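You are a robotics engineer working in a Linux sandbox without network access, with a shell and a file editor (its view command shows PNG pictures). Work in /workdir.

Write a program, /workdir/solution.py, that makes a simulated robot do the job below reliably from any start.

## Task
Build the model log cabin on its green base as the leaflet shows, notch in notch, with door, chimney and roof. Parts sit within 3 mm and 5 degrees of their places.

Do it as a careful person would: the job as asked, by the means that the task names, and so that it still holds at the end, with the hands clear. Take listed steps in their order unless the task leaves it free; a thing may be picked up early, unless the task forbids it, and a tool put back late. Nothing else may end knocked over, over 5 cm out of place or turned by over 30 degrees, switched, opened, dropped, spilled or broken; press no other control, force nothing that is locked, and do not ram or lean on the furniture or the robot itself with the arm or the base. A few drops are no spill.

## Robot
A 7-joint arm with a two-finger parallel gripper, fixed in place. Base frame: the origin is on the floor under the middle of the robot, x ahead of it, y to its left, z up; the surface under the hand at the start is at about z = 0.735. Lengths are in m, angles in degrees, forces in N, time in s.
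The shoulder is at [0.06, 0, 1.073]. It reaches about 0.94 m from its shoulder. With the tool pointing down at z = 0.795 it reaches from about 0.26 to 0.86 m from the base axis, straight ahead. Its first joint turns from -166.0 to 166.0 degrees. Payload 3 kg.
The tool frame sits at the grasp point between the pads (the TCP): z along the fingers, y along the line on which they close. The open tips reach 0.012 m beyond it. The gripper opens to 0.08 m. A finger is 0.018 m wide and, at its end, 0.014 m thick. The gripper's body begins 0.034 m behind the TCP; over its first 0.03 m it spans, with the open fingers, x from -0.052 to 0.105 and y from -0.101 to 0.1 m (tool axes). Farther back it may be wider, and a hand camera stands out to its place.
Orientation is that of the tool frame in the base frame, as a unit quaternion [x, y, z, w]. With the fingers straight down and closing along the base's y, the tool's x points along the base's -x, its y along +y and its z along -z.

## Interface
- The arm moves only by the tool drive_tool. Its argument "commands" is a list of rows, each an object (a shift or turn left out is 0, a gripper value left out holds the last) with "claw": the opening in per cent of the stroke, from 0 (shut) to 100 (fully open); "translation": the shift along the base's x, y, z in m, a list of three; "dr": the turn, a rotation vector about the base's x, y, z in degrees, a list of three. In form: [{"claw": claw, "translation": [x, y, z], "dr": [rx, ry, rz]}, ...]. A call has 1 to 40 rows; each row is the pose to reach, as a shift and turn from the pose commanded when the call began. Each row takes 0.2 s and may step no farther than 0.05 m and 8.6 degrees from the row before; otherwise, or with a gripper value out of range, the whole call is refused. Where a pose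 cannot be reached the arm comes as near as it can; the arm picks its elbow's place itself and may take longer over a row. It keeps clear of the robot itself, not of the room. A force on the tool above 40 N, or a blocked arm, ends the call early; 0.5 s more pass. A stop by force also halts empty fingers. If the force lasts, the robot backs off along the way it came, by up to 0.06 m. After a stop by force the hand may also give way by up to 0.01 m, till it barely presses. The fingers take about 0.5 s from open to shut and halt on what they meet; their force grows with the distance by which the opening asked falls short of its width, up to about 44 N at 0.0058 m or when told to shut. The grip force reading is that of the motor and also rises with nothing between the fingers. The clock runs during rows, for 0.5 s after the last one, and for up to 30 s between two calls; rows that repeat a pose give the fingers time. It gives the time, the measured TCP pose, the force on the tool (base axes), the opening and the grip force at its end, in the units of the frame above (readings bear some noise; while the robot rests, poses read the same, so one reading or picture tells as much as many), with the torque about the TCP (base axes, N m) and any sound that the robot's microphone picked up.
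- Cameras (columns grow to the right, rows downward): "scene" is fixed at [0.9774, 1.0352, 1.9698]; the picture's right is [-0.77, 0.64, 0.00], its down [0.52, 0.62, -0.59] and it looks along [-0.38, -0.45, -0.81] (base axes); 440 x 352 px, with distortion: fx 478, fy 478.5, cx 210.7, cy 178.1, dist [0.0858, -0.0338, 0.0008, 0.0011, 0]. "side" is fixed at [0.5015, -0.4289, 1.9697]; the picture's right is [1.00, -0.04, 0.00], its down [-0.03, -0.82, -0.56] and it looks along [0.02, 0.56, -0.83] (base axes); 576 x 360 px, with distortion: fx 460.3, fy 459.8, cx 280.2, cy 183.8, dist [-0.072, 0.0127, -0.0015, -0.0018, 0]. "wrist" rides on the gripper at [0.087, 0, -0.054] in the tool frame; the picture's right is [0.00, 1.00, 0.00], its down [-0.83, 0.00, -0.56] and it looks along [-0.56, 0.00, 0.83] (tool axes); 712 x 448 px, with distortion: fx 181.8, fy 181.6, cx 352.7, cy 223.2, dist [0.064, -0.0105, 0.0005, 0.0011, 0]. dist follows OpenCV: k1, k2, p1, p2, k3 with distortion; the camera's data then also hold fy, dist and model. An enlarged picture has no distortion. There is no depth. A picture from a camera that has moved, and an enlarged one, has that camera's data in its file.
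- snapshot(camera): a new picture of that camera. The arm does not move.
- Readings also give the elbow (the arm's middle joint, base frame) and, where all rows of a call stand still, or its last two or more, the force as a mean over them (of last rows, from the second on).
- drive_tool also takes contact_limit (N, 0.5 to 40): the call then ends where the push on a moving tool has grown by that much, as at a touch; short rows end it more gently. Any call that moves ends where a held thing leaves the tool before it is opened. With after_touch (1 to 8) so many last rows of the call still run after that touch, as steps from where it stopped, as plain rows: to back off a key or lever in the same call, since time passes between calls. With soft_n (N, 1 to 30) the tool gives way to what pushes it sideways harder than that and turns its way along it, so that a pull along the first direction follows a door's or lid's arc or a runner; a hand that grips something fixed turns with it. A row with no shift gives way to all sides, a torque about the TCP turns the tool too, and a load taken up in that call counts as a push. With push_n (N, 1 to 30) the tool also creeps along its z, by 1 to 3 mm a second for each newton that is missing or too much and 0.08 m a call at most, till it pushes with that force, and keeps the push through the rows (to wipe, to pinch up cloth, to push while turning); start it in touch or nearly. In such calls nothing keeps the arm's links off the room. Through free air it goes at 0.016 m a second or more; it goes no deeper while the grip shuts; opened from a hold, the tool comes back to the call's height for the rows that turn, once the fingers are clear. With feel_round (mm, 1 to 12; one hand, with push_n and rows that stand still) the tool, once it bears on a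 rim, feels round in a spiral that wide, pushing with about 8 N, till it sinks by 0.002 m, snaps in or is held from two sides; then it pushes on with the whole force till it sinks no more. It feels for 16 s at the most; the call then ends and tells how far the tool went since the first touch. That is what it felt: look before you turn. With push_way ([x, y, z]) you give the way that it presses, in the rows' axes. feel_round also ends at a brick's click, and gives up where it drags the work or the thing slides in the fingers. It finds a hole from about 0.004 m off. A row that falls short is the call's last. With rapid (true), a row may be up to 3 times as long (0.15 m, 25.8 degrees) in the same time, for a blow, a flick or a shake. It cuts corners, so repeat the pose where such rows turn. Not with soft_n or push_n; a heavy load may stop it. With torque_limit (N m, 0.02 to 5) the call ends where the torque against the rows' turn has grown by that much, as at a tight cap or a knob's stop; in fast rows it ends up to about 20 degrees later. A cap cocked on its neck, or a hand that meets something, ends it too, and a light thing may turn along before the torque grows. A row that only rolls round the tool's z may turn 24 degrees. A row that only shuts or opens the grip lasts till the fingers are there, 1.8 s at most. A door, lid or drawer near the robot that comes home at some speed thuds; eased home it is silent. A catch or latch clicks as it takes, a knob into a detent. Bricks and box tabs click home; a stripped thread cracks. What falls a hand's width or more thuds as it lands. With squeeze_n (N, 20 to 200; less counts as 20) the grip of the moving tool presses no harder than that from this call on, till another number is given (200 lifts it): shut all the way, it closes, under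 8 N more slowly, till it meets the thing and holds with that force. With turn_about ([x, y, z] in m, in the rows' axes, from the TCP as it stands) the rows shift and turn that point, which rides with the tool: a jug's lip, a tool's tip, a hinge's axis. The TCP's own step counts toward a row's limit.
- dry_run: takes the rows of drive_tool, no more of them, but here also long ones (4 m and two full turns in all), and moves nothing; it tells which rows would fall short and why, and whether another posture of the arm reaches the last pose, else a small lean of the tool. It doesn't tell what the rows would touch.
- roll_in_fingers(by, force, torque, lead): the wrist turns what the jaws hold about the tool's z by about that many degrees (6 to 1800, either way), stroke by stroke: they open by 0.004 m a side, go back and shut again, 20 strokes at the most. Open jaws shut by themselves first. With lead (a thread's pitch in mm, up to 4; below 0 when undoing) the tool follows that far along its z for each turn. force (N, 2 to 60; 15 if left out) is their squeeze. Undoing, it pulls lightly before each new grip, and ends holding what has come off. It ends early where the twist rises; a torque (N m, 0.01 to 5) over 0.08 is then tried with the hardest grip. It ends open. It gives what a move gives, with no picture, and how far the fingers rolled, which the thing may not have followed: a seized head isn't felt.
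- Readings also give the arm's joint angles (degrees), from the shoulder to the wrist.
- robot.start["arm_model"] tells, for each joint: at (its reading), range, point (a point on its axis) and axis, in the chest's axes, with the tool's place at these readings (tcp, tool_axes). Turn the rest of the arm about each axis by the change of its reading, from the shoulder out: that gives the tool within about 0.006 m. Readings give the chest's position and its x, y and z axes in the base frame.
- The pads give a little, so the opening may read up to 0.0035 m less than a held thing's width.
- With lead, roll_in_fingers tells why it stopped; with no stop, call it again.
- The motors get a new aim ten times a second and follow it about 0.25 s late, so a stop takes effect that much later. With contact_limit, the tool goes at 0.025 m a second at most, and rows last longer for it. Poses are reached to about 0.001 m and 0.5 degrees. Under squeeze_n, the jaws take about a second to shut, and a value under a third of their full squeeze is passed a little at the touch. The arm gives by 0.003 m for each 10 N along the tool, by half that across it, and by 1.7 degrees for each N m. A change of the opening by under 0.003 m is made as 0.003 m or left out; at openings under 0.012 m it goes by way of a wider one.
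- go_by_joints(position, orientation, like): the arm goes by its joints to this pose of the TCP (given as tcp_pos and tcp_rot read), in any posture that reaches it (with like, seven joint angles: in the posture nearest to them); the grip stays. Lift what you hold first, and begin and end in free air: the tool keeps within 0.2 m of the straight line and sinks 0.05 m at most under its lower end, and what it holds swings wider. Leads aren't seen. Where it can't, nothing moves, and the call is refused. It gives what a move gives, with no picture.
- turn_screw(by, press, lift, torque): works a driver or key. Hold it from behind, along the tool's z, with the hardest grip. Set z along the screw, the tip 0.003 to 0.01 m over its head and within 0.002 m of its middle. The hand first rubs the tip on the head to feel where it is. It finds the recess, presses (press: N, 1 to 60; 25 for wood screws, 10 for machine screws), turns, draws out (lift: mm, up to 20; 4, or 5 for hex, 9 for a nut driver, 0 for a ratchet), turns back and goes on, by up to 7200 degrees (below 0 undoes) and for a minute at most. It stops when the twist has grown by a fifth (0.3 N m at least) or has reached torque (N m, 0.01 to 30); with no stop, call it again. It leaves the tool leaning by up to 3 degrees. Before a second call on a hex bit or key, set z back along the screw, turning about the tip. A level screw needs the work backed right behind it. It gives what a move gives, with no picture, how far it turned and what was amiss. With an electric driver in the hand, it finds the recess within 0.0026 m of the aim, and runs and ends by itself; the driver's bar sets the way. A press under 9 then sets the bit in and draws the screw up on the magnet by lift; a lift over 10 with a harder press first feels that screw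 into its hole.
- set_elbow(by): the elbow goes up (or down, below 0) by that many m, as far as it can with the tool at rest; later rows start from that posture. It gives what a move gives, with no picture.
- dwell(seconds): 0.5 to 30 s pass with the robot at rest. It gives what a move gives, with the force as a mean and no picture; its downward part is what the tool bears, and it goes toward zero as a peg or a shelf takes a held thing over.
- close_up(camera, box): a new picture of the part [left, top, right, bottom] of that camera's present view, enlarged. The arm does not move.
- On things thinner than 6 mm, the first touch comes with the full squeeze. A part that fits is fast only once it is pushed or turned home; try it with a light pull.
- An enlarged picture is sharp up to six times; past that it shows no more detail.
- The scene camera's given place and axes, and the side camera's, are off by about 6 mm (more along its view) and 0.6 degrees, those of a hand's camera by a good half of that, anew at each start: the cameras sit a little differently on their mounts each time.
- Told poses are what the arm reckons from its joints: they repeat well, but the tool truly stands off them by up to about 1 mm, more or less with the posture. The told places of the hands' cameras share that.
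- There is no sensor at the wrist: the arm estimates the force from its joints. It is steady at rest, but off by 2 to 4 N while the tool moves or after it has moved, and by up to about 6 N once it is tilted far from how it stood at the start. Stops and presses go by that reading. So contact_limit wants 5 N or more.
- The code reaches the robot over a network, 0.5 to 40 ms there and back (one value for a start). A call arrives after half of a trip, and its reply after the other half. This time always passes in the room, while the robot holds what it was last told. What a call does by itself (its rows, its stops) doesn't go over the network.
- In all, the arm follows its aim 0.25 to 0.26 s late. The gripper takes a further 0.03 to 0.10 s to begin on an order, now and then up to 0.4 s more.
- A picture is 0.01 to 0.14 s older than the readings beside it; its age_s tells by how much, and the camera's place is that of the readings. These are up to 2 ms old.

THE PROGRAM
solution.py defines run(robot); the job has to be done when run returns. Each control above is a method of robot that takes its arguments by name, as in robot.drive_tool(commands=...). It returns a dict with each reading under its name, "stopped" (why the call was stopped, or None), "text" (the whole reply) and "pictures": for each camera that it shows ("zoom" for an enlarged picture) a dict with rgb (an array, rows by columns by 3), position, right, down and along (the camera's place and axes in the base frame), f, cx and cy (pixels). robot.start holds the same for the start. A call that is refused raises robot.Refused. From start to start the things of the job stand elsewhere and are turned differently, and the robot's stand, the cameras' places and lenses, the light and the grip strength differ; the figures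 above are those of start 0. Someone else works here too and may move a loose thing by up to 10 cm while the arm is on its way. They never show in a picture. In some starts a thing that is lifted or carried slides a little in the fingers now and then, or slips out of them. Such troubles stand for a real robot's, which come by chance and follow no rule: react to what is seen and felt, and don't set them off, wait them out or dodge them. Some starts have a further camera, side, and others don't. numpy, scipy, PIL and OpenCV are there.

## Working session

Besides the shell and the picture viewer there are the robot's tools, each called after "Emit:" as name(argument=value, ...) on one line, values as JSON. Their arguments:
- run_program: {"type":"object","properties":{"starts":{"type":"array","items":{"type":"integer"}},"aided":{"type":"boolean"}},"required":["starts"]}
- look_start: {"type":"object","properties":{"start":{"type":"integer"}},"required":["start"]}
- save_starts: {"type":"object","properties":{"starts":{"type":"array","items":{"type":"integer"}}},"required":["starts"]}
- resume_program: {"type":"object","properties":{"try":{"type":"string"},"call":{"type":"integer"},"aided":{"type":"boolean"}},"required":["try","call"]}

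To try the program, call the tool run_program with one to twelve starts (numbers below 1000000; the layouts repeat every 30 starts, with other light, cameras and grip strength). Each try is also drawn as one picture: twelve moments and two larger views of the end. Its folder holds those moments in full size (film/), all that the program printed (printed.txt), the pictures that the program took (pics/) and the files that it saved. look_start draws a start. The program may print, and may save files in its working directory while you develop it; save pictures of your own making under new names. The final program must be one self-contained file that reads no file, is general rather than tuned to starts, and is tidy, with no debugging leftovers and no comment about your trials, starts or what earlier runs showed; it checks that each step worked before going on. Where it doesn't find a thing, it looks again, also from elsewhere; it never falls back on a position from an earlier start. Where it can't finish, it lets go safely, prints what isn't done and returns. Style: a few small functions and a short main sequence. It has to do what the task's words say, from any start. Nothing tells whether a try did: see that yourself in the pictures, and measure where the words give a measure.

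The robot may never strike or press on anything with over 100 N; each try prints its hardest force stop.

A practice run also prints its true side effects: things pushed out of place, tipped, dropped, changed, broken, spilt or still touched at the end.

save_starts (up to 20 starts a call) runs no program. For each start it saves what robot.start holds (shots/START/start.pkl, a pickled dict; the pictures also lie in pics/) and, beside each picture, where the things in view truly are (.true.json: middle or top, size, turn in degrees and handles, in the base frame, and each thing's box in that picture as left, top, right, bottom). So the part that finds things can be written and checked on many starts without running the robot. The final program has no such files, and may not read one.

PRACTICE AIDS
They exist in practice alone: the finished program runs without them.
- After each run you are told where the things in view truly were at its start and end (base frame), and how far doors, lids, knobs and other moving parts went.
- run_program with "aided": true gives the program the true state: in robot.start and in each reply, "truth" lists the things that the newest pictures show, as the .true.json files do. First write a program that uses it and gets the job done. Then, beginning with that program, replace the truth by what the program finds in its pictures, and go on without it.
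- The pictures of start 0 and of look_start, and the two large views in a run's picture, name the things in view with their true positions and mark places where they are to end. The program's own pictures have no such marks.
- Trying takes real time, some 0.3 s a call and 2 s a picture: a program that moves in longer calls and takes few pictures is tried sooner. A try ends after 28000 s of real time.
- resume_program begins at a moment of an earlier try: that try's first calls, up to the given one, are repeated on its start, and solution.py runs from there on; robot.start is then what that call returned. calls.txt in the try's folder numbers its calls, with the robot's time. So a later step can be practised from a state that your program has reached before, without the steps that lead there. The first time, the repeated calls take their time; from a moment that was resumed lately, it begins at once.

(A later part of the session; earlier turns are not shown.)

View /workdir/tmp/ov.png

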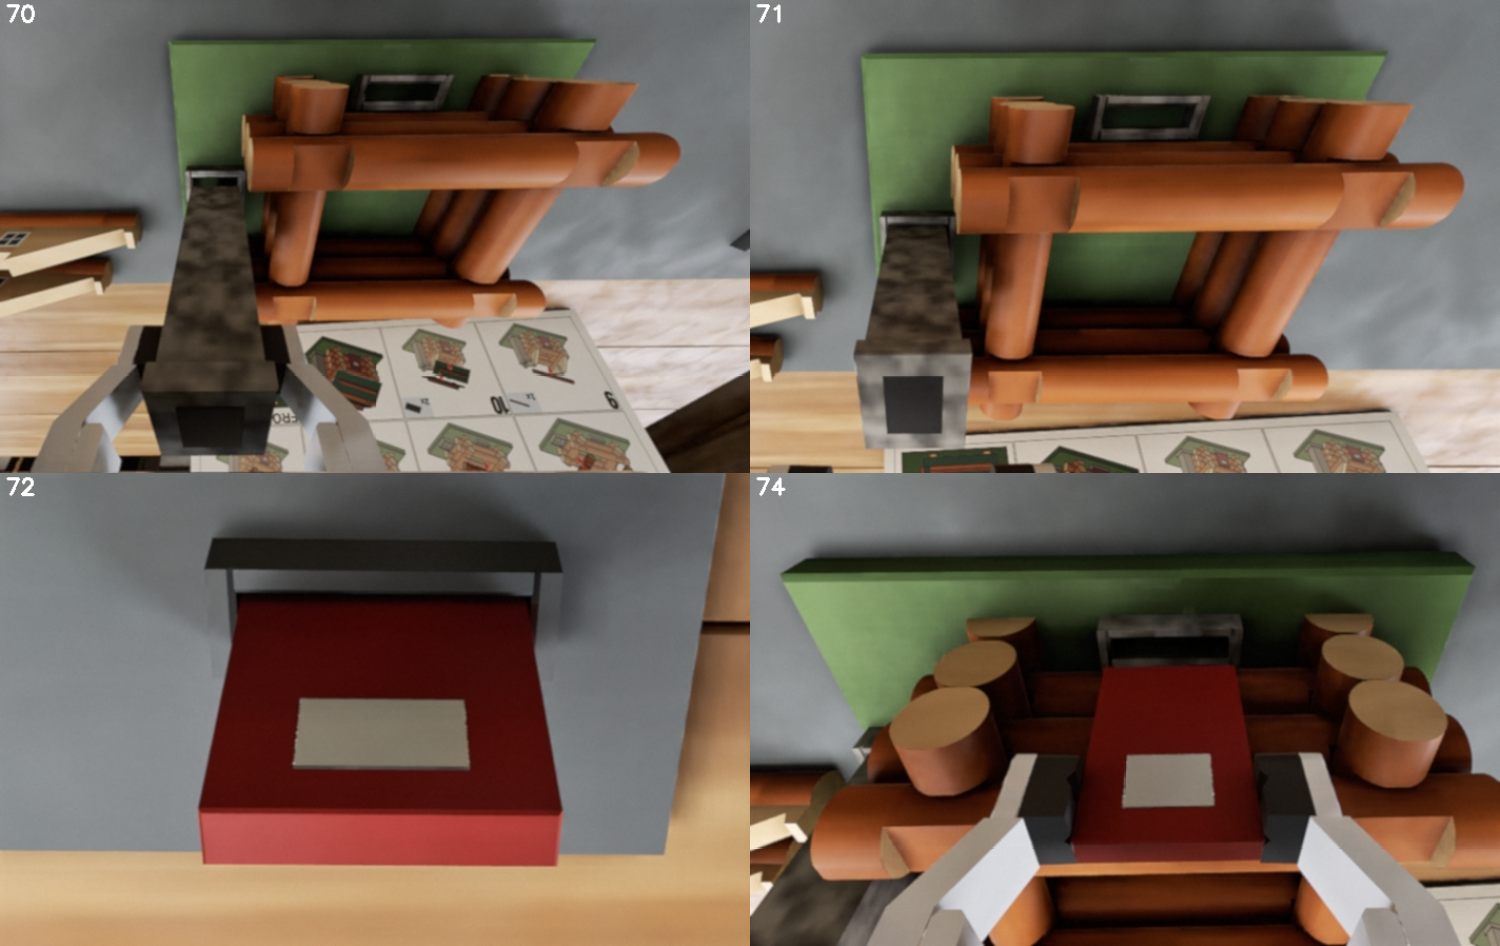

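```bash
cd /workdir && wc -l src/*.py && cat src/a_geom.py src/b_kit.py
```

```text
  194 src/a_geom.py
  104 src/b_kit.py
  234 src/c_view.py
  131 src/d_kin.py
  165 src/e_site.py
  205 src/f_plan.py
  327 src/g_job.py
   91 src/z_debug.py
 1451 total
"""Builds the model log cabin.

Every thing is known as a solid model. The hand camera finds the models by their edges and colours. Each part
is then gripped in a way that is free of collisions at both ends, measured in the hand over its place,
lowered by feel, let go and checked.
"""
import collections
import contextlib
import functools
import itertools

import cv2
import numpy as np
from scipy.spatial import ConvexHull, cKDTree
from scipy.spatial.transform import Rotation

MM = 0.001
inv = np.linalg.inv
norm = np.linalg.norm


# ---------------------------------------------------------------- Poses and solids

def pose(at=(0, 0, 0), x=0.0, y=0.0, z=0.0):
    """A 4x4 pose: turned about x, then y, then z (degrees), and put at a point."""
    T = np.eye(4)
    T[:3, :3] = Rotation.from_euler("xyz", [x, y, z], degrees=True).as_matrix()
    T[:3, 3] = at
    return T


def shift(x=0.0, y=0.0, z=0.0):
    """A shift in mm, as a pose."""
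    T = np.eye(4)
    T[:3, 3] = x * MM, y * MM, z * MM
    return T


def nudge(step):
    """The pose of a shift and a rotation vector (radians)."""
    T = np.eye(4)
    T[:3, :3] = cv2.Rodrigues(np.asarray(step[3:6], float))[0]
    T[:3, 3] = step[:3]
    return T


def turn(A, B):
    """The rotation vector (degrees, base axes) that leads from one pose to another."""
    return Rotation.from_matrix(B[:3, :3] @ A[:3, :3].T).as_rotvec(degrees=True)


def near(A, B, distance, angle):
    """Whether two poses agree within so many mm and degrees."""
    return norm((A - B)[:3, 3]) < distance * MM and norm(turn(A, B)) < angle


def apply(T, points):
    return points @ T[:3, :3].T + T[:3, 3]


def unit(v):
    return v / np.maximum(norm(v, axis=-1, keepdims=True), 1e-12)


def block(x, y, z):
    """The corners of a box given by its spans in mm."""
    return np.array(list(itertools.product(x, y, z))) * MM


def bevelled(x, y, z, width, height):
    """A box whose edges at the second z are bevelled."""
    narrow = [np.add(span, (width, -width)) for span in (x, y)]
    return np.vstack([block(x, y, (z[0], z[1] - height * np.sign(z[1] - z[0]))), block(*narrow, z[1:])])


def slab(outline, thickness):
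    """An outline of (x, z) in mm, drawn out along y."""
    return np.array([(x, y, z) for x, z in outline for y in (-thickness / 2, thickness / 2)]) * MM


def rod(x, radius, z):
    """A round piece along x, cut flat to the span z."""
    lo, hi = np.arcsin(np.clip(np.array(z) / radius, -1, 1))
    angles = np.linspace(lo, hi, 1 + round((hi - lo) / np.pi * 12))
    return np.array([(end, side * radius * np.cos(a), radius * np.sin(a))
                     for end in x for side in (-1, 1) for a in angles]) * MM


def notched(half, radius, notch, width, cut, rest=(-99, 99)):
    """A log along x with notches at +-notch, where only the span of z named by cut is left."""
    ends = [-half, -notch - width / 2, -notch + width / 2, notch - width / 2, notch + width / 2, half]
    return [rod(ends[i:i + 2], radius, cut if i % 2 else rest) for i in range(5)]


def moved(T, solids):
    return [apply(T, corners) for corners in solids]


def mirrored(*solids):
    """The solids and their copies half a turn about z."""
    return [*solids, *moved(pose(z=180), solids)]


class Shape:
    """A union of convex solids, given as lists of corner points under the names of their paints."""

    def __init__(self, **paints):
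        self.paints, self.planes, samples, names = paints, [], [], []
        for name, solids in paints.items():
            hulls = [ConvexHull(corners) for corners in solids]
            planes = [np.unique(h.equations.round(7), axis=0) for h in hulls]
            samples.append(self.bare(np.vstack([self.edge_samples(h) for h in hulls]), planes))
            names += [name] * len(samples[-1])
            self.planes += planes
        self.point, self.tangent, self.n1, self.n2 = np.vstack(samples).transpose(1, 0, 2)
        self.paint = np.array([list(PAINTS).index(name) for name in names])
        self.sharp = np.sum(self.n1 * self.n2, axis=1) < 0.9
        self.inner = self.point - 3 * MM * unit(self.n1 + self.n2)
        self.corners = np.vstack([corners for solids in paints.values() for corners in solids])
        self.low, self.high = self.corners.min(0), self.corners.max(0)
        self.middle, self.radius = (self.low + self.high) / 2, norm(self.high - self.low) / 2

    @staticmethod
    def edge_samples(hull):
        """Rows of (point, tangent, the two faces' normals) along the edges of a hull."""
        rows = []
        for i, (triangle, neighbours) in enumerate(zip(hull.simplices, hull.neighbors)):
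            for k, j in enumerate(neighbours):
                n1, n2 = hull.equations[[i, j], :3]
                a, b = hull.points[np.delete(triangle, k)]
                if i < j and n1 @ n2 < 0.9999:
                    count = int(norm(b - a) / (2.5 * MM)) + 1
                    along = a + (b - a) * (np.arange(count)[:, None] + 0.5) / count
                    rows.append(np.stack(np.broadcast_arrays(along, unit(b - a), n1, n2), axis=1))
        return np.vstack(rows)

    def bare(self, edges, planes):
        """The samples that are still edges, outer or inner ones, when the solids are joined."""
        point, _, n1, n2 = edges.transpose(1, 0, 2)
        out, side = 0.2 * MM * unit(n1 + n2), 0.2 * MM * unit(n1 - n2)
        first, second, both = (self.distance(point + probe, planes) > 0
                               for probe in (0.35 * out + side, 0.35 * out - side, 2 * out))
        edges[~first, 2] *= -1
        edges[~second, 3] *= -1
        return edges[first & second | (first ^ second) & ~both]

    def distance(self, points, planes=None):
        """About how far points (in the shape's frame) lie outside it; below 0 inside."""
        return np.min([(points @ p[:, :3].T + p[:, 3]).max(-1) for p in planes or self.planes], axis=0)

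    def hides(self, points, eye):
        """Which points (in the shape's frame) it hides from the eye."""
        hidden = np.zeros(len(points), bool)
        for p in self.planes:
            outside = points @ p[:, :3].T + p[:, 3] + 0.15 * MM
            slope = (eye - points) @ p[:, :3].T + 1e-12
            cut = -outside / slope
            hidden |= np.where(slope < 0, cut, 0).max(1).clip(0) < np.where(slope > 0, cut, 1).min(1).clip(None, 1)
        return hidden

    def outline(self, eye):
        """Indices of the edge samples that show from the eye (in the shape's frame)."""
        facing1, facing2 = (np.sum(n * (eye - self.point), axis=1) > 0 for n in (self.n1, self.n2))
        index = np.flatnonzero((facing1 ^ facing2) | (facing1 & self.sharp))
        return index[~self.hides(self.point[index], eye)]


def touches(a, A, b, B, margin):
    """Whether shape a at pose A comes within the margin of shape b at pose B."""
    if norm(apply(A, a.middle) - apply(B, b.middle)) > a.radius + b.radius + margin:
        return False
    for one, other, T in ((a, b, inv(B) @ A), (b, a, inv(A) @ B)):
        points = apply(T, one.point)
        points = points[np.all((points > other.low - margin) & (points < other.high + margin), axis=1)]
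        if len(points) and other.distance(points).min() < margin:
            return True
    return False


def resting(shape, T):
    """The shape turned as by T, with its middle over the origin and its lowest point at z = 0."""
    return pose(-np.r_[apply(T, shape.middle)[:2], apply(T, shape.corners)[:, 2].min()]) @ T


# How well a Lab colour suits each paint: 0 or less not at all, 1 or more fully.
PAINTS = {
    "log": lambda L, a, b: np.minimum((a - 4) / 10, (b - 0.6 * a) / 6),
    "red": lambda L, a, b: np.minimum((a - 10) / 10, (1.3 * a - b) / 6),
    "green": lambda L, a, b: (-a - 3) / 6,
    "pale": lambda L, a, b: (b - 2) / 8,
    "grey": lambda L, a, b: (24 - np.hypot(a, b)) / 10,
    "paper": lambda L, a, b: (28 - np.hypot(a, b)) / 8,
    "any": lambda L, a, b: np.ones_like(a),
}


# ---------------------------------------------------------------- The kit (mm)

def socket(x, y, height):
    """A rim with a lead-in round an opening of the given half sizes."""
    def wall(inner, length):
        outline = [(0, 0), (4.3, 0), (4.3, height), (1.5, height), (0, height - 1.5)]
        return slab([(inner + u, z) for u, z in outline], 2 * length + 8.6)
    return mirrored(wall(x, y), apply(pose(z=90), wall(y, x)))


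@functools.cache
def fingers(gap):
    """The fingers in the tool's frame, opened by that many mm."""
    g = gap / 2
    return Shape(any=mirrored(
        block((-9, 9), (g, g + 14), (-5.6, 12)), block((-10.5, 10.5), (g + 13, g + 26), (-34, -22)),
        np.vstack([block((-9, 9), (g + 8, g + 15), [-5.6]), block((-10.5, 10.5), (g + 17, g + 26), [-22])])))


PALM = Shape(any=[np.vstack([block((-19, 19), (-101, 101), [-33]), block((-24, 24), (-106, 106), [-43]),
                             block((-34, 34), (-106, 106), (-75, -107))]),
                  block((-56, -29), (-17, 17), (-87, -42)), block((-48, 48), (-48, 48), (-170, -105))])
CAMERA = Shape(any=[block((70, 118), (-20, 20), (-90, -45)), block((30, 80), (-10, 10), (-107, -68))])
BASE = Shape(
    green=[bevelled((-105.3, 132.4), (-92, 92), (-18, 0), 1.6, 3.5)],
    log=mirrored(*moved(shift(x=60) @ pose(z=90), notched(75, 12, 45, 25.3, (0, 6), (0, 99)))),
    grey=moved(shift(y=-67.1), socket(20.5, 4.5, 10)) + moved(shift(x=107.2), socket(15.5, 18.5, 12)))
MAT = Shape(grey=[block((-438, 438), (-148, 148), (0, 9)), *moved(shift(-392.5, 101.5, 9), socket(20.5, 4.5, 10))])
TABLE_TOP = Shape(any=[block((-605, 605), (-200, 500), (-9, 200))])
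LEAFLET = Shape(paper=moved(shift(z=9) @ pose(x=-30), [block((-210, 210), (0, 1), (0, 297))]))
EASEL = Shape(any=moved(pose(z=90), [slab([(-10, 0), (147, 272), (155, 272), (200, 0)], 430)]))
LONG = Shape(log=notched(90, 12, 60, 25.4, (-6, 6)))
SHORT = Shape(log=notched(75, 12, 45, 25.4, (-6, 6)))
RIDGE = Shape(log=notched(85, 7.9, 60, 15.3, (-4.1, 4.1)))
GABLE = Shape(
    log=notched(83, 11.8, 45, 25.4, (-6, 99)),
    pale=mirrored(slab([(8.6, 5), (75.3, 5), (75.3, 14.3), (8.6, 51.2)], 14.5),
                  slab([(75.3, 5), (83, 5), (83, 19.7), (77.8, 19.7), (75.3, 14.3)], 14.5),
                  block((0, 8.6), (-7.25, 7.25), (5, 43.3))),
    any=[block((-9, 9), (-7.5, 7.5), (18.3, 36.6))])
PANEL = Shape(
    green=[block((-82.5, 82.5), (-35, 35), (0, 4.8))],
    log=[bevelled((-70, 70), (-6, 6), (4.8, 17.8), 2, 2)],
    any=mirrored(bevelled((41, 51), (-20, 20), (0, -6.2), 2.5, 3)))
DOOR = Shape(red=[block((-20, 20), (-4, 4), (0, 58))], any=[block((-10.3, 10.3), (-4.3, 4.3), (35.8, 50.2))])
CHIMNEY = Shape(grey=[block((-15, 15), (-18, 18), (0, 121.6)), block((-17, 17), (-20, 20), (121.6, 129))],
                any=[block((-9, 9), (-12, 12), (128, 129.2))])

NAMES = {LONG: "long log", SHORT: "short log", RIDGE: "ridge pole", GABLE: "gable", PANEL: "roof panel",
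         DOOR: "door", CHIMNEY: "chimney"}
LOGS = LONG, SHORT, RIDGE
UPRIGHT, CROSSWISE = np.eye(4), pose(z=90)
SURFACE, HIGH = 0.735, 0.37
TABLE = -27
COURSE = 12.3
HOVER, LIFT = 60, 40

# The leaflet's steps: each part with its seat, measured from the middle of the cabin on top of the base.
STEPS = [
    *[(LONG, shift(y=45 * side, z=course * COURSE)) if course % 2 else
      (SHORT, shift(x=60 * side, z=course * COURSE) @ CROSSWISE) for course in range(1, 6) for side in (1, -1)],
    (CHIMNEY, shift(x=107.2)), (DOOR, shift(y=-67.1)),
    *[(GABLE, shift(x=60 * side, z=6 * COURSE) @ CROSSWISE) for side in (1, -1)],
    (RIDGE, shift(z=6 * COURSE + 47.4)),
    *[(PANEL, pose(z=side) @ shift(y=-44.2, z=6 * COURSE + 31.5) @ pose(x=28.95)) for side in (180, 0)]]


@functools.cache
def cabin(steps):
    """The base with the parts of these steps, as one shape."""
    paints = collections.defaultdict(list)
    for shape, seat in [(BASE, UPRIGHT), *[STEPS[step] for step in steps]]:
        for name, solids in shape.paints.items():
            paints[name] += moved(seat, solids)
    return Shape(**paints)


def log_pinches(width, *offsets):
    return [(shift(x=x * side) @ pose(x=roll), width, x / 65)
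            for x in offsets for side in (1, -1)[:1 + bool(x)] for roll in range(0, 180, 5)]


def end_pinches(x):
    """Pinches of a log's end piece, with one finger in the notch."""
    return [(pose(x=roll) @ shift(x=x * side, z=11.7) @ CROSSWISE, 17.3, 3) for side in (1, -1) for roll in (0, 180)]


# Where each part can be pinched: the middle between the pads, with y as the line of closing, the width
# and how unsure the hold is.
PINCHES = {
    LONG: log_pinches(23, 0, 18, 36.6, 83) + end_pinches(81.35),
    SHORT: log_pinches(23, 0, 20, 68) + end_pinches(66.35),
    RIDGE: log_pinches(15, 0, 20, 38, 79),
    GABLE: [(shift(x=x, z=31 - abs(x) / 6), 14.5, abs(x) / 65) for x in (0, 20, -20, 36, -36, 46, -46)],
    PANEL: [(shift(x=x, z=15), 12, abs(x) / 65) for x in (0, 25, -25, 50, -50)],
    DOOR: [(shift(y=y, z=48) @ CROSSWISE, 40, abs(y) / 65) for y in (0, 4, -4, 9.5, -9.5)],
    CHIMNEY: [(shift(z=z) @ way, width, (105 - z) / 65)
              for z in (105, 65) for way, width in ((UPRIGHT, 36), (CROSSWISE, 30))]}

# The ways in which parts can rest on the table, the proper one first.
RESTS = {shape: [UPRIGHT] for shape in NAMES} | {
    DOOR: [UPRIGHT, pose(x=90)], CHIMNEY: [UPRIGHT, pose(x=90), pose(y=90)]}
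```

```bash
cd /workdir && cat src/c_view.py src/d_kin.py
```

```text
# ---------------------------------------------------------------- Seeing

def edge_tensor(lab):
    """For each pixel the squared colour gradient, as a vector of twice its angle."""
    gx, gy = (cv2.Scharr(lab, cv2.CV_32F, dx, 1 - dx) / 32 for dx in (1, 0))
    return np.dstack([(gx * gx - gy * gy).sum(2), 2 * (gx * gy).sum(2)])


def paint_fits(lab):
    return np.clip([suits(*np.moveaxis(lab, -1, 0)) for suits in PAINTS.values()], 0, 1)


def sample(image, pixels):
    pixels = pixels.astype(np.float32)
    return cv2.remap(image, pixels[..., 0], pixels[..., 1], cv2.INTER_CUBIC, borderMode=cv2.BORDER_REPLICATE)


def camera_pose(picture):
    T = np.eye(4)
    T[:3] = np.column_stack([picture[key] for key in ("right", "down", "along", "position")])
    return T


class View:
    """An enlarged (so undistorted) picture, with its camera's pose and the things that hide others in it."""

    def __init__(self, picture, mount=np.eye(4), screens=()):
        self.f, self.centre = picture["f"], np.array([picture["cx"], picture["cy"]])
        self.T, self.screens = camera_pose(picture) @ mount, list(screens)
        self.lab = cv2.cvtColor(cv2.GaussianBlur(np.float32(picture["rgb"]) / 255, (0, 0), 0.9), cv2.COLOR_RGB2Lab)
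        self.tensor = edge_tensor(self.lab)

    def project(self, points):
        """Pixels and depths of points."""
        local = (points - self.T[:3, 3]) @ self.T[:3, :3]
        depth = np.maximum(local[..., 2:], 1e-3)
        return self.centre + self.f * local[..., :2] / depth, depth[..., 0]

    def holds(self, points):
        pixels = self.project(points)[0]
        return np.all((pixels > 3) & (pixels < np.array(self.lab.shape[1::-1]) - 4), axis=-1)

    def grain(self, T):
        """The size of a pixel at a pose."""
        return self.project(T[:3, 3])[1] / self.f

    def visible(self, shape, T, others=()):
        """Indices of the shape's edge samples that this view would show if it stood at T."""
        index = shape.outline(apply(inv(T), self.T[:3, 3]))
        index = index[self.holds(apply(T, shape.point[index]))]
        for screen, at in [*self.screens, *others]:
            back = inv(at)
            index = index[~screen.hides(apply(back @ T, shape.point[index]), apply(back, self.T[:3, 3]))]
        return index

    def edges_near(self, points, tangents, reach):
        """Searches across model edges. Gives each one's direction of search in space, and the
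        offsets (m) and strengths (0 to 1) of the picture's edges that run alike."""
        pixels, depth = self.project(points)
        along = unit(self.project(points + MM * tangents)[0] - pixels)
        normal = np.column_stack([-along[:, 1], along[:, 0]])
        count = int(min(reach * self.f / np.median(depth), 80)) + 4
        steps = np.arange(-count, count + 1)
        found = sample(self.tensor, pixels[:, None] + steps[:, None] * normal[:, None])
        nx, ny = normal.T[..., None]
        energy = found[..., 0] * (nx * nx - ny * ny) + found[..., 1] * 2 * nx * ny
        profile = np.sqrt(np.maximum(3 * energy - 2 * norm(found, axis=2), 0))
        before, peak, after = profile[:, :-2], profile[:, 1:-1], profile[:, 2:]
        strength = np.where((peak > before) & (peak >= after), peak ** 2 / (peak ** 2 + 1.5 ** 2), 0)
        offset = steps[1:-1] + np.clip((after - before) / np.maximum(2 * (2 * peak - before - after), 1e-6), -1, 1)
        best = np.argsort(-strength, axis=1)[:, :6]
        slant = -np.sum(normal * (pixels - self.centre), axis=1) / self.f
        across = np.column_stack([normal, slant]) @ self.T[:3, :3].T
        size = norm(across, axis=1, keepdims=True)
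        offset = np.take_along_axis(offset, best, 1) * depth[:, None] / self.f / size
        return across / size, offset, np.take_along_axis(strength, best, 1)

    def support(self, shape, T, index):
        """How well the picture bears out each of these edge samples, from 0 to 1."""
        blur = max(0.35 * MM, self.grain(T))
        _, offset, strength = self.edges_near(apply(T, shape.point[index]), shape.tangent[index] @ T[:3, :3].T, 3 * blur)
        return np.max(strength * np.exp(-0.5 * (offset / blur) ** 2), axis=1)


def levers(T, points, directions):
    """How far points go along their directions for a small step of the frame T."""
    directions = directions @ T[:3, :3]
    return np.hstack([directions, np.cross(apply(inv(T), points), directions)])


def best_step(rows, blur, slack, so_far):
    """The step that lays edge samples on the picture edges near them. rows: (levers, offsets, strengths)
    for each view. slack: how freely each of the step's values may go beyond the steps so far."""
    jacobian, offset, strength = (np.vstack(column) for column in zip(*rows))
    hold, step = np.diag((2 * blur / np.array(slack)) ** 2), np.zeros(len(slack))
    for _ in range(8):
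        miss = offset - (jacobian @ step)[:, None]
        weight = strength * np.exp(-0.5 * (miss / blur) ** 2)
        weight /= weight.sum(1, keepdims=True) + 0.15
        step += np.linalg.solve((jacobian.T * weight.sum(1)) @ jacobian + hold,
                                jacobian.T @ (weight * miss).sum(1) - hold @ (so_far + step))
    return step


def blurs(doubt, grain):
    """Ever finer tolerances, from the doubt about a pose down to a pixel."""
    return np.geomspace(doubt, grain, 2 + max(0, round(np.log2(doubt / grain))))


# How freely a fit may shift along and turn about the base's axes.
FREE = (0.02, 0.02, 0.02, 0.5, 0.5, 0.5)
LYING = (0.02, 0.02, 0.0005, 0.1, 0.1, 0.5)
STEADY = (0.02, 0.02, 0.002, 1e-4, 1e-4, 0.1)
LEVEL = (0.05, 0.05, 0.0002, 0.0005, 0.0005, 0.5)


def fit(shape, T, views, doubt=4 * MM, others=(), slack=FREE):
    """Moves a shape from about T till its edges lie on those in the pictures."""
    total, pivot = np.zeros(6), pose(apply(T, shape.middle))
    shown = [(view, index) for view in views if len(index := view.visible(shape, T, others))]
    for blur in blurs(doubt, max(0.25 * MM, np.mean([view.grain(T) for view in views]))) if shown else ():
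        rows = []
        for view, index in shown:
            points = apply(T, shape.point[index])
            across, *edges = view.edges_near(points, shape.tangent[index] @ T[:3, :3].T, 2.5 * blur)
            rows.append((levers(pivot, points, across), *edges))
        step = best_step(rows, blur, slack, total)
        T, total = pivot @ nudge(step) @ inv(pivot) @ T, total + step
    return T


def fit_roll(log, T, view, rolls):
    """Turns a log about its axis, by one of the rolls, till the creases in its notches lie on edges in the picture."""
    def merit(roll):
        index = view.visible(log, T @ pose(x=roll))
        index = index[abs(log.tangent[index, 0]) < 0.5]
        if len(index) < 10:
            return 0
        found, crease = view.support(log, T @ pose(x=roll), index), abs(log.tangent[index, 1]) > 0.999
        return found[crease].sum() / (crease.sum() + 10) + found.mean() - min(abs(roll), 20) / 400
    return T @ pose(x=max(rolls, key=merit))


def balance(tangents):
    """Weights that let the few edges across a thing count about as much as the many along it."""
    weights = np.sum((tangents @ tangents.T) ** 8, axis=1) ** -0.7
    return weights / weights.sum()


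def likeness(shape, T, views, others=()):
    """How well the pictures bear out the edges and paints of a shape at T, from 0 to 1."""
    total, count = 0.0, 20
    for view in views:
        index = view.visible(shape, T, others)
        if len(index) > 10:
            edges = balance(shape.tangent[index]) @ view.support(shape, T, index)
            colours = paint_fits(sample(view.lab, view.project(apply(T, shape.inner[index]))[0][None])[0])
            total += len(index) * edges * colours[shape.paint[index], np.arange(len(index))].mean()
            count += len(index)
    return total / count


def search(view, ground, half, wanted):
    """Slides the outlines of shapes over the picture, rectified to a patch of ground with these half sizes.
    wanted: (shape, its poses at the patch's origin, how many to find). Gives (score, shape, pose) for each."""
    cell = 2.5 * MM
    rim = int(max(norm(apply(T, shape.corners)[:, :2], axis=1).max() for shape, poses, _ in wanted for T in poses) / cell) + 2
    nx, ny = (int(h / cell) for h in half)
    xs, ys = (np.arange(-2 * (n + rim), 2 * (n + rim)) * cell / 2 - cell / 4 for n in (nx, ny))

    @functools.cache
    def level(height):
        points = apply(ground, np.dstack([*np.meshgrid(xs, ys), np.full((len(ys), len(xs)), height * MM)]))
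        lab = sample(view.lab, view.project(points)[0])
        tensor = edge_tensor(lab)
        tensor = cv2.GaussianBlur(tensor / (norm(tensor, axis=2, keepdims=True) + 3 ** 2), (0, 0), 1.5)
        inside = view.holds(points)
        return [cv2.resize(m * inside, None, fx=0.5, fy=0.5, interpolation=cv2.INTER_AREA)
                for m in (tensor[..., 0], tensor[..., 1], *paint_fits(lab))]

    def window(point, channel):
        i, j = np.round(point[:2] / cell).astype(int) + rim
        return level(6 * round(point[2] / (6 * MM)))[channel][j:j + 2 * ny, i:i + 2 * nx]

    found = []
    for shape, poses, count in wanted:
        best, which = np.zeros((2, 2 * ny, 2 * nx), np.float32)
        for k, T in enumerate(poses):
            index, weights = plan_outline(shape, tuple(T[2, :3].round(3)))
            tangents = shape.tangent[index] @ T[:3, :3].T
            angles = 2 * np.arctan2(tangents[:, 1], tangents[:, 0])
            edges, colours = np.zeros((2, *best.shape), np.float32)
            for point, angle, weight in zip(apply(T, shape.point[index]), angles, weights):
                cv2.scaleAdd(window(point, 0), -weight * np.cos(angle), edges, edges)
                cv2.scaleAdd(window(point, 1), -weight * np.sin(angle), edges, edges)
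            for point, paint in zip(apply(T, shape.inner[index[::3]]), shape.paint[index[::3]]):
                colours += window(point, 2 + paint)
            score = edges * (colours / len(index[::3])) ** 2
            which[score > best] = k
            np.maximum(best, score, out=best)
        peaks = np.argwhere((best == cv2.dilate(best, np.ones((15, 15)))) & (best > 0.05))
        for j, i in sorted(peaks, key=lambda peak: -best[tuple(peak)])[:count]:
            found.append((best[j, i], shape, ground @ pose(((i - nx) * cell, (j - ny) * cell, 0)) @ poses[int(which[j, i])]))
    return found


@functools.cache
def plan_outline(shape, up):
    """Some sixty edge samples that show when a shape is seen from far above, and their weights."""
    index = shape.outline(10 * np.array(up) + 0.01)
    index = index[(abs(shape.tangent[index] @ up) < 0.7) & (shape.point[index] @ up < 0.135)]
    index = np.random.default_rng(0).permutation(index)[:90]
    flat = shape.tangent[index] - np.outer(shape.tangent[index] @ up, up)
    return index, balance(unit(flat))


def calibrate(base, views):
    """Finds how the hand camera truly sits on its mount, from views of the base with the hand turned
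    different ways. Gives the correction and the base's pose. Their heights share an unknown error."""
    total, mount = np.zeros(12), np.eye(4)
    for blur in [6 * MM, *blurs(6 * MM, 0.4 * MM)]:
        rows = []
        for view in views:
            index = view.visible(BASE, base)
            points = apply(base, BASE.point[index])
            across, *edges = view.edges_near(points, BASE.tangent[index] @ base[:3, :3].T, 2.5 * blur)
            rows.append((np.hstack([levers(base, points, across), -levers(view.T, points, across)]), *edges))
        step = best_step(rows, blur, (0.05, 0.05, 0.05, 1e-4, 1e-4, 0.5, 0.005, 0.005, 0.005, 0.02, 0.02, 0.02), total)
        base, mount, total = base @ nudge(step[:6]), mount @ nudge(step[6:]), total + step
        for view in views:
            view.T = view.T @ nudge(step[6:])
    return mount, base


# ---------------------------------------------------------------- Moving

class Trouble(Exception):
    """A step did not work as planned."""


class Kinematics:
    """The arm's joints as the robot describes them at the start."""

    def __init__(self, start):
        model = start["arm_model"]
        self.zero, self.limits = np.radians(model["at"]), np.radians(model["range"]) + [0.06, -0.06]
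        self.limits[3] = 0.6, self.limits[3, 1] + 0.04
        self.points = np.array(model["point"]) + start["chest position"]
        self.axes = unit(np.array(model["axis"]))
        self.tool = pose(np.array(model["tcp"]) + start["chest position"])
        self.tool[:3, :3] = Rotation.from_matrix(np.transpose(model["tool_axes"])).as_matrix()
        self.shoulder = self.points[0]
        self.span = norm(np.diff(self.points[[1, 3, 4]], axis=0), axis=1).sum() + 0.088

    def forward(self, joints):
        """The tool's pose, and a point on and the direction of each joint's axis."""
        T, points, axes = np.eye(4), [], []
        for point, axis, angle in zip(self.points, self.axes, joints - self.zero):
            points.append(apply(T, point))
            axes.append(T[:3, :3] @ axis)
            T[:3, :3] = T[:3, :3] @ cv2.Rodrigues(axis * angle)[0]
            T[:3, 3] += points[-1] - apply(T, point)
        return T @ self.tool, np.array(points), np.array(axes)

    def bearings(self, T):
        """About where the first and the last joint stand for tool poses."""
        heading = np.arctan2(T[..., 1, 3] - self.shoulder[1], T[..., 0, 3] - self.shoulder[0])
        lowest = self.limits[6].mean() - np.pi
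        return heading, (heading - np.arctan2(-T[..., 0, 1], T[..., 1, 1]) - lowest) % (2 * np.pi) + lowest

    def solve(self, goal, joints=None):
        """Joint angles with the elbow up (or near those given) that put the tool at a pose, or None."""
        if joints is None:
            heading, twist = self.bearings(goal)
            joints = np.array([heading, 0.4, 0, 1.9, 0, 0.8, twist])
        for count in range(30):
            T, points, axes = self.forward(joints)
            miss = np.r_[goal[:3, 3] - T[:3, 3], 0.3 * cv2.Rodrigues(goal[:3, :3] @ T[:3, :3].T)[0][:, 0]]
            if norm(miss) < 0.3 * MM and count > 3:
                return joints
            J = np.hstack([np.cross(axes, T[:3, 3] - points), 0.3 * axes]).T
            back = J.T @ inv(J @ J.T + 1e-5 * np.eye(6))
            ease = -joints * [0, 0, 0.5, 0, 0.1, 0, 0] * (count < 12)
            step = back @ (miss - J @ ease) + ease
            joints = np.clip(joints + step / max(1, abs(step).max() / 0.4), *self.limits.T)
        return None


class Arm(Kinematics):
    """The robot's controls, with the last readings."""

    def __init__(self, robot):
        super().__init__(robot.start)
        self.robot, self.mount, self.load, self.width = robot, np.eye(4), None, 0
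        self.read(robot.start)
        self.lens = robot.start["pictures"]["wrist"]
        self.eye = inv(self.T) @ camera_pose(self.lens)

    def read(self, reply):
        self.T = pose(reply["tcp_pos"])
        self.T[:3, :3] = Rotation.from_quat(reply["tcp_rot"]).as_matrix()
        self.joints, self.gap = np.radians(reply["joint angles"]), reply["finger_gap"] / MM
        return reply["stopped"]

    def call(self, control, **arguments):
        """Runs a control. Gives the reason if it was stopped."""
        try:
            stopped = self.read(control(**arguments))
        except self.robot.Refused as refusal:
            raise Trouble(f"the robot refused a move: {refusal}") from None
        if self.load and (self.gap < self.width - 5 or "left the tool" in (stopped or "")):
            shape, self.load = self.load[0], None
            raise Trouble(f"the {NAMES[shape]} slipped out of the fingers")
        return stopped

    def reach(self, goal, stride=0.03, **options):
        """Goes straight toward a pose. Gives the reason if it was stopped."""
        way, spin = (goal - self.T)[:3, 3], turn(self.T, goal)
        count = int(max(norm(way) / stride, norm(spin) / 6)) + 1
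        rows = [{"translation": (way * k / count).tolist(), "dr": (spin * k / count).tolist()}
                for k in [*range(1, count + 1), count]]
        return self.call(self.robot.drive_tool, commands=rows, **options)

    def move(self, goal, **options):
        """Goes straight to a pose."""
        stopped = self.reach(goal, **options)
        if stopped or not near(self.T, goal, 3, 2):
            raise Trouble(stopped or "the arm fell short")

    def swing(self, joints):
        """Goes by the joints."""
        goal = self.forward(joints)[0]
        stopped = self.call(self.robot.go_by_joints, position=goal[:3, 3].tolist(), like=np.degrees(joints).tolist(),
                            orientation=Rotation.from_matrix(goal[:3, :3]).as_quat().tolist())
        if stopped:
            raise Trouble(stopped)

    def open(self, gap):
        """Drives the fingers to a gap in mm."""
        if abs(gap - self.gap) > 1:
            self.call(self.robot.drive_tool, commands=[{"claw": min(gap / 0.8, 100)}])

    def grip(self, shape, held, width):
        """Shuts the fingers on a part of that width."""
        self.open(0)
        if abs(self.gap - width) > 3:
            raise Trouble(f"the fingers missed the {NAMES[shape]}")
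        self.load, self.width = (shape, held), width

    def release(self, gap):
        self.load = None
        self.open(gap)

    def look(self, points):
        """An enlarged view of the points, from the hand."""
        lens = self.lens
        local = apply(inv(self.T @ self.eye @ self.mount), points)
        flat = np.clip(local[:, :2] / np.maximum(local[:, 2:], 0.01), -1.8, 1.8)
        pixels = flat * lens["f"] * (1 + lens["dist"][0] * np.sum(flat ** 2, axis=1, keepdims=True))
        pixels, size = pixels + (lens["cx"], lens["cy"]), np.array(lens["rgb"].shape[1::-1])
        box = np.r_[np.clip(pixels.min(0) - 12, 0, size - 40), np.clip(pixels.max(0) + 12, 39, size - 1)]
        picture = self.robot.close_up(camera="wrist", box=box.astype(int).tolist())["pictures"]["zoom"]
        return View(picture, self.mount, [(fingers(round(self.gap)), self.T), (PALM, self.T @ shift(z=-2))])
```

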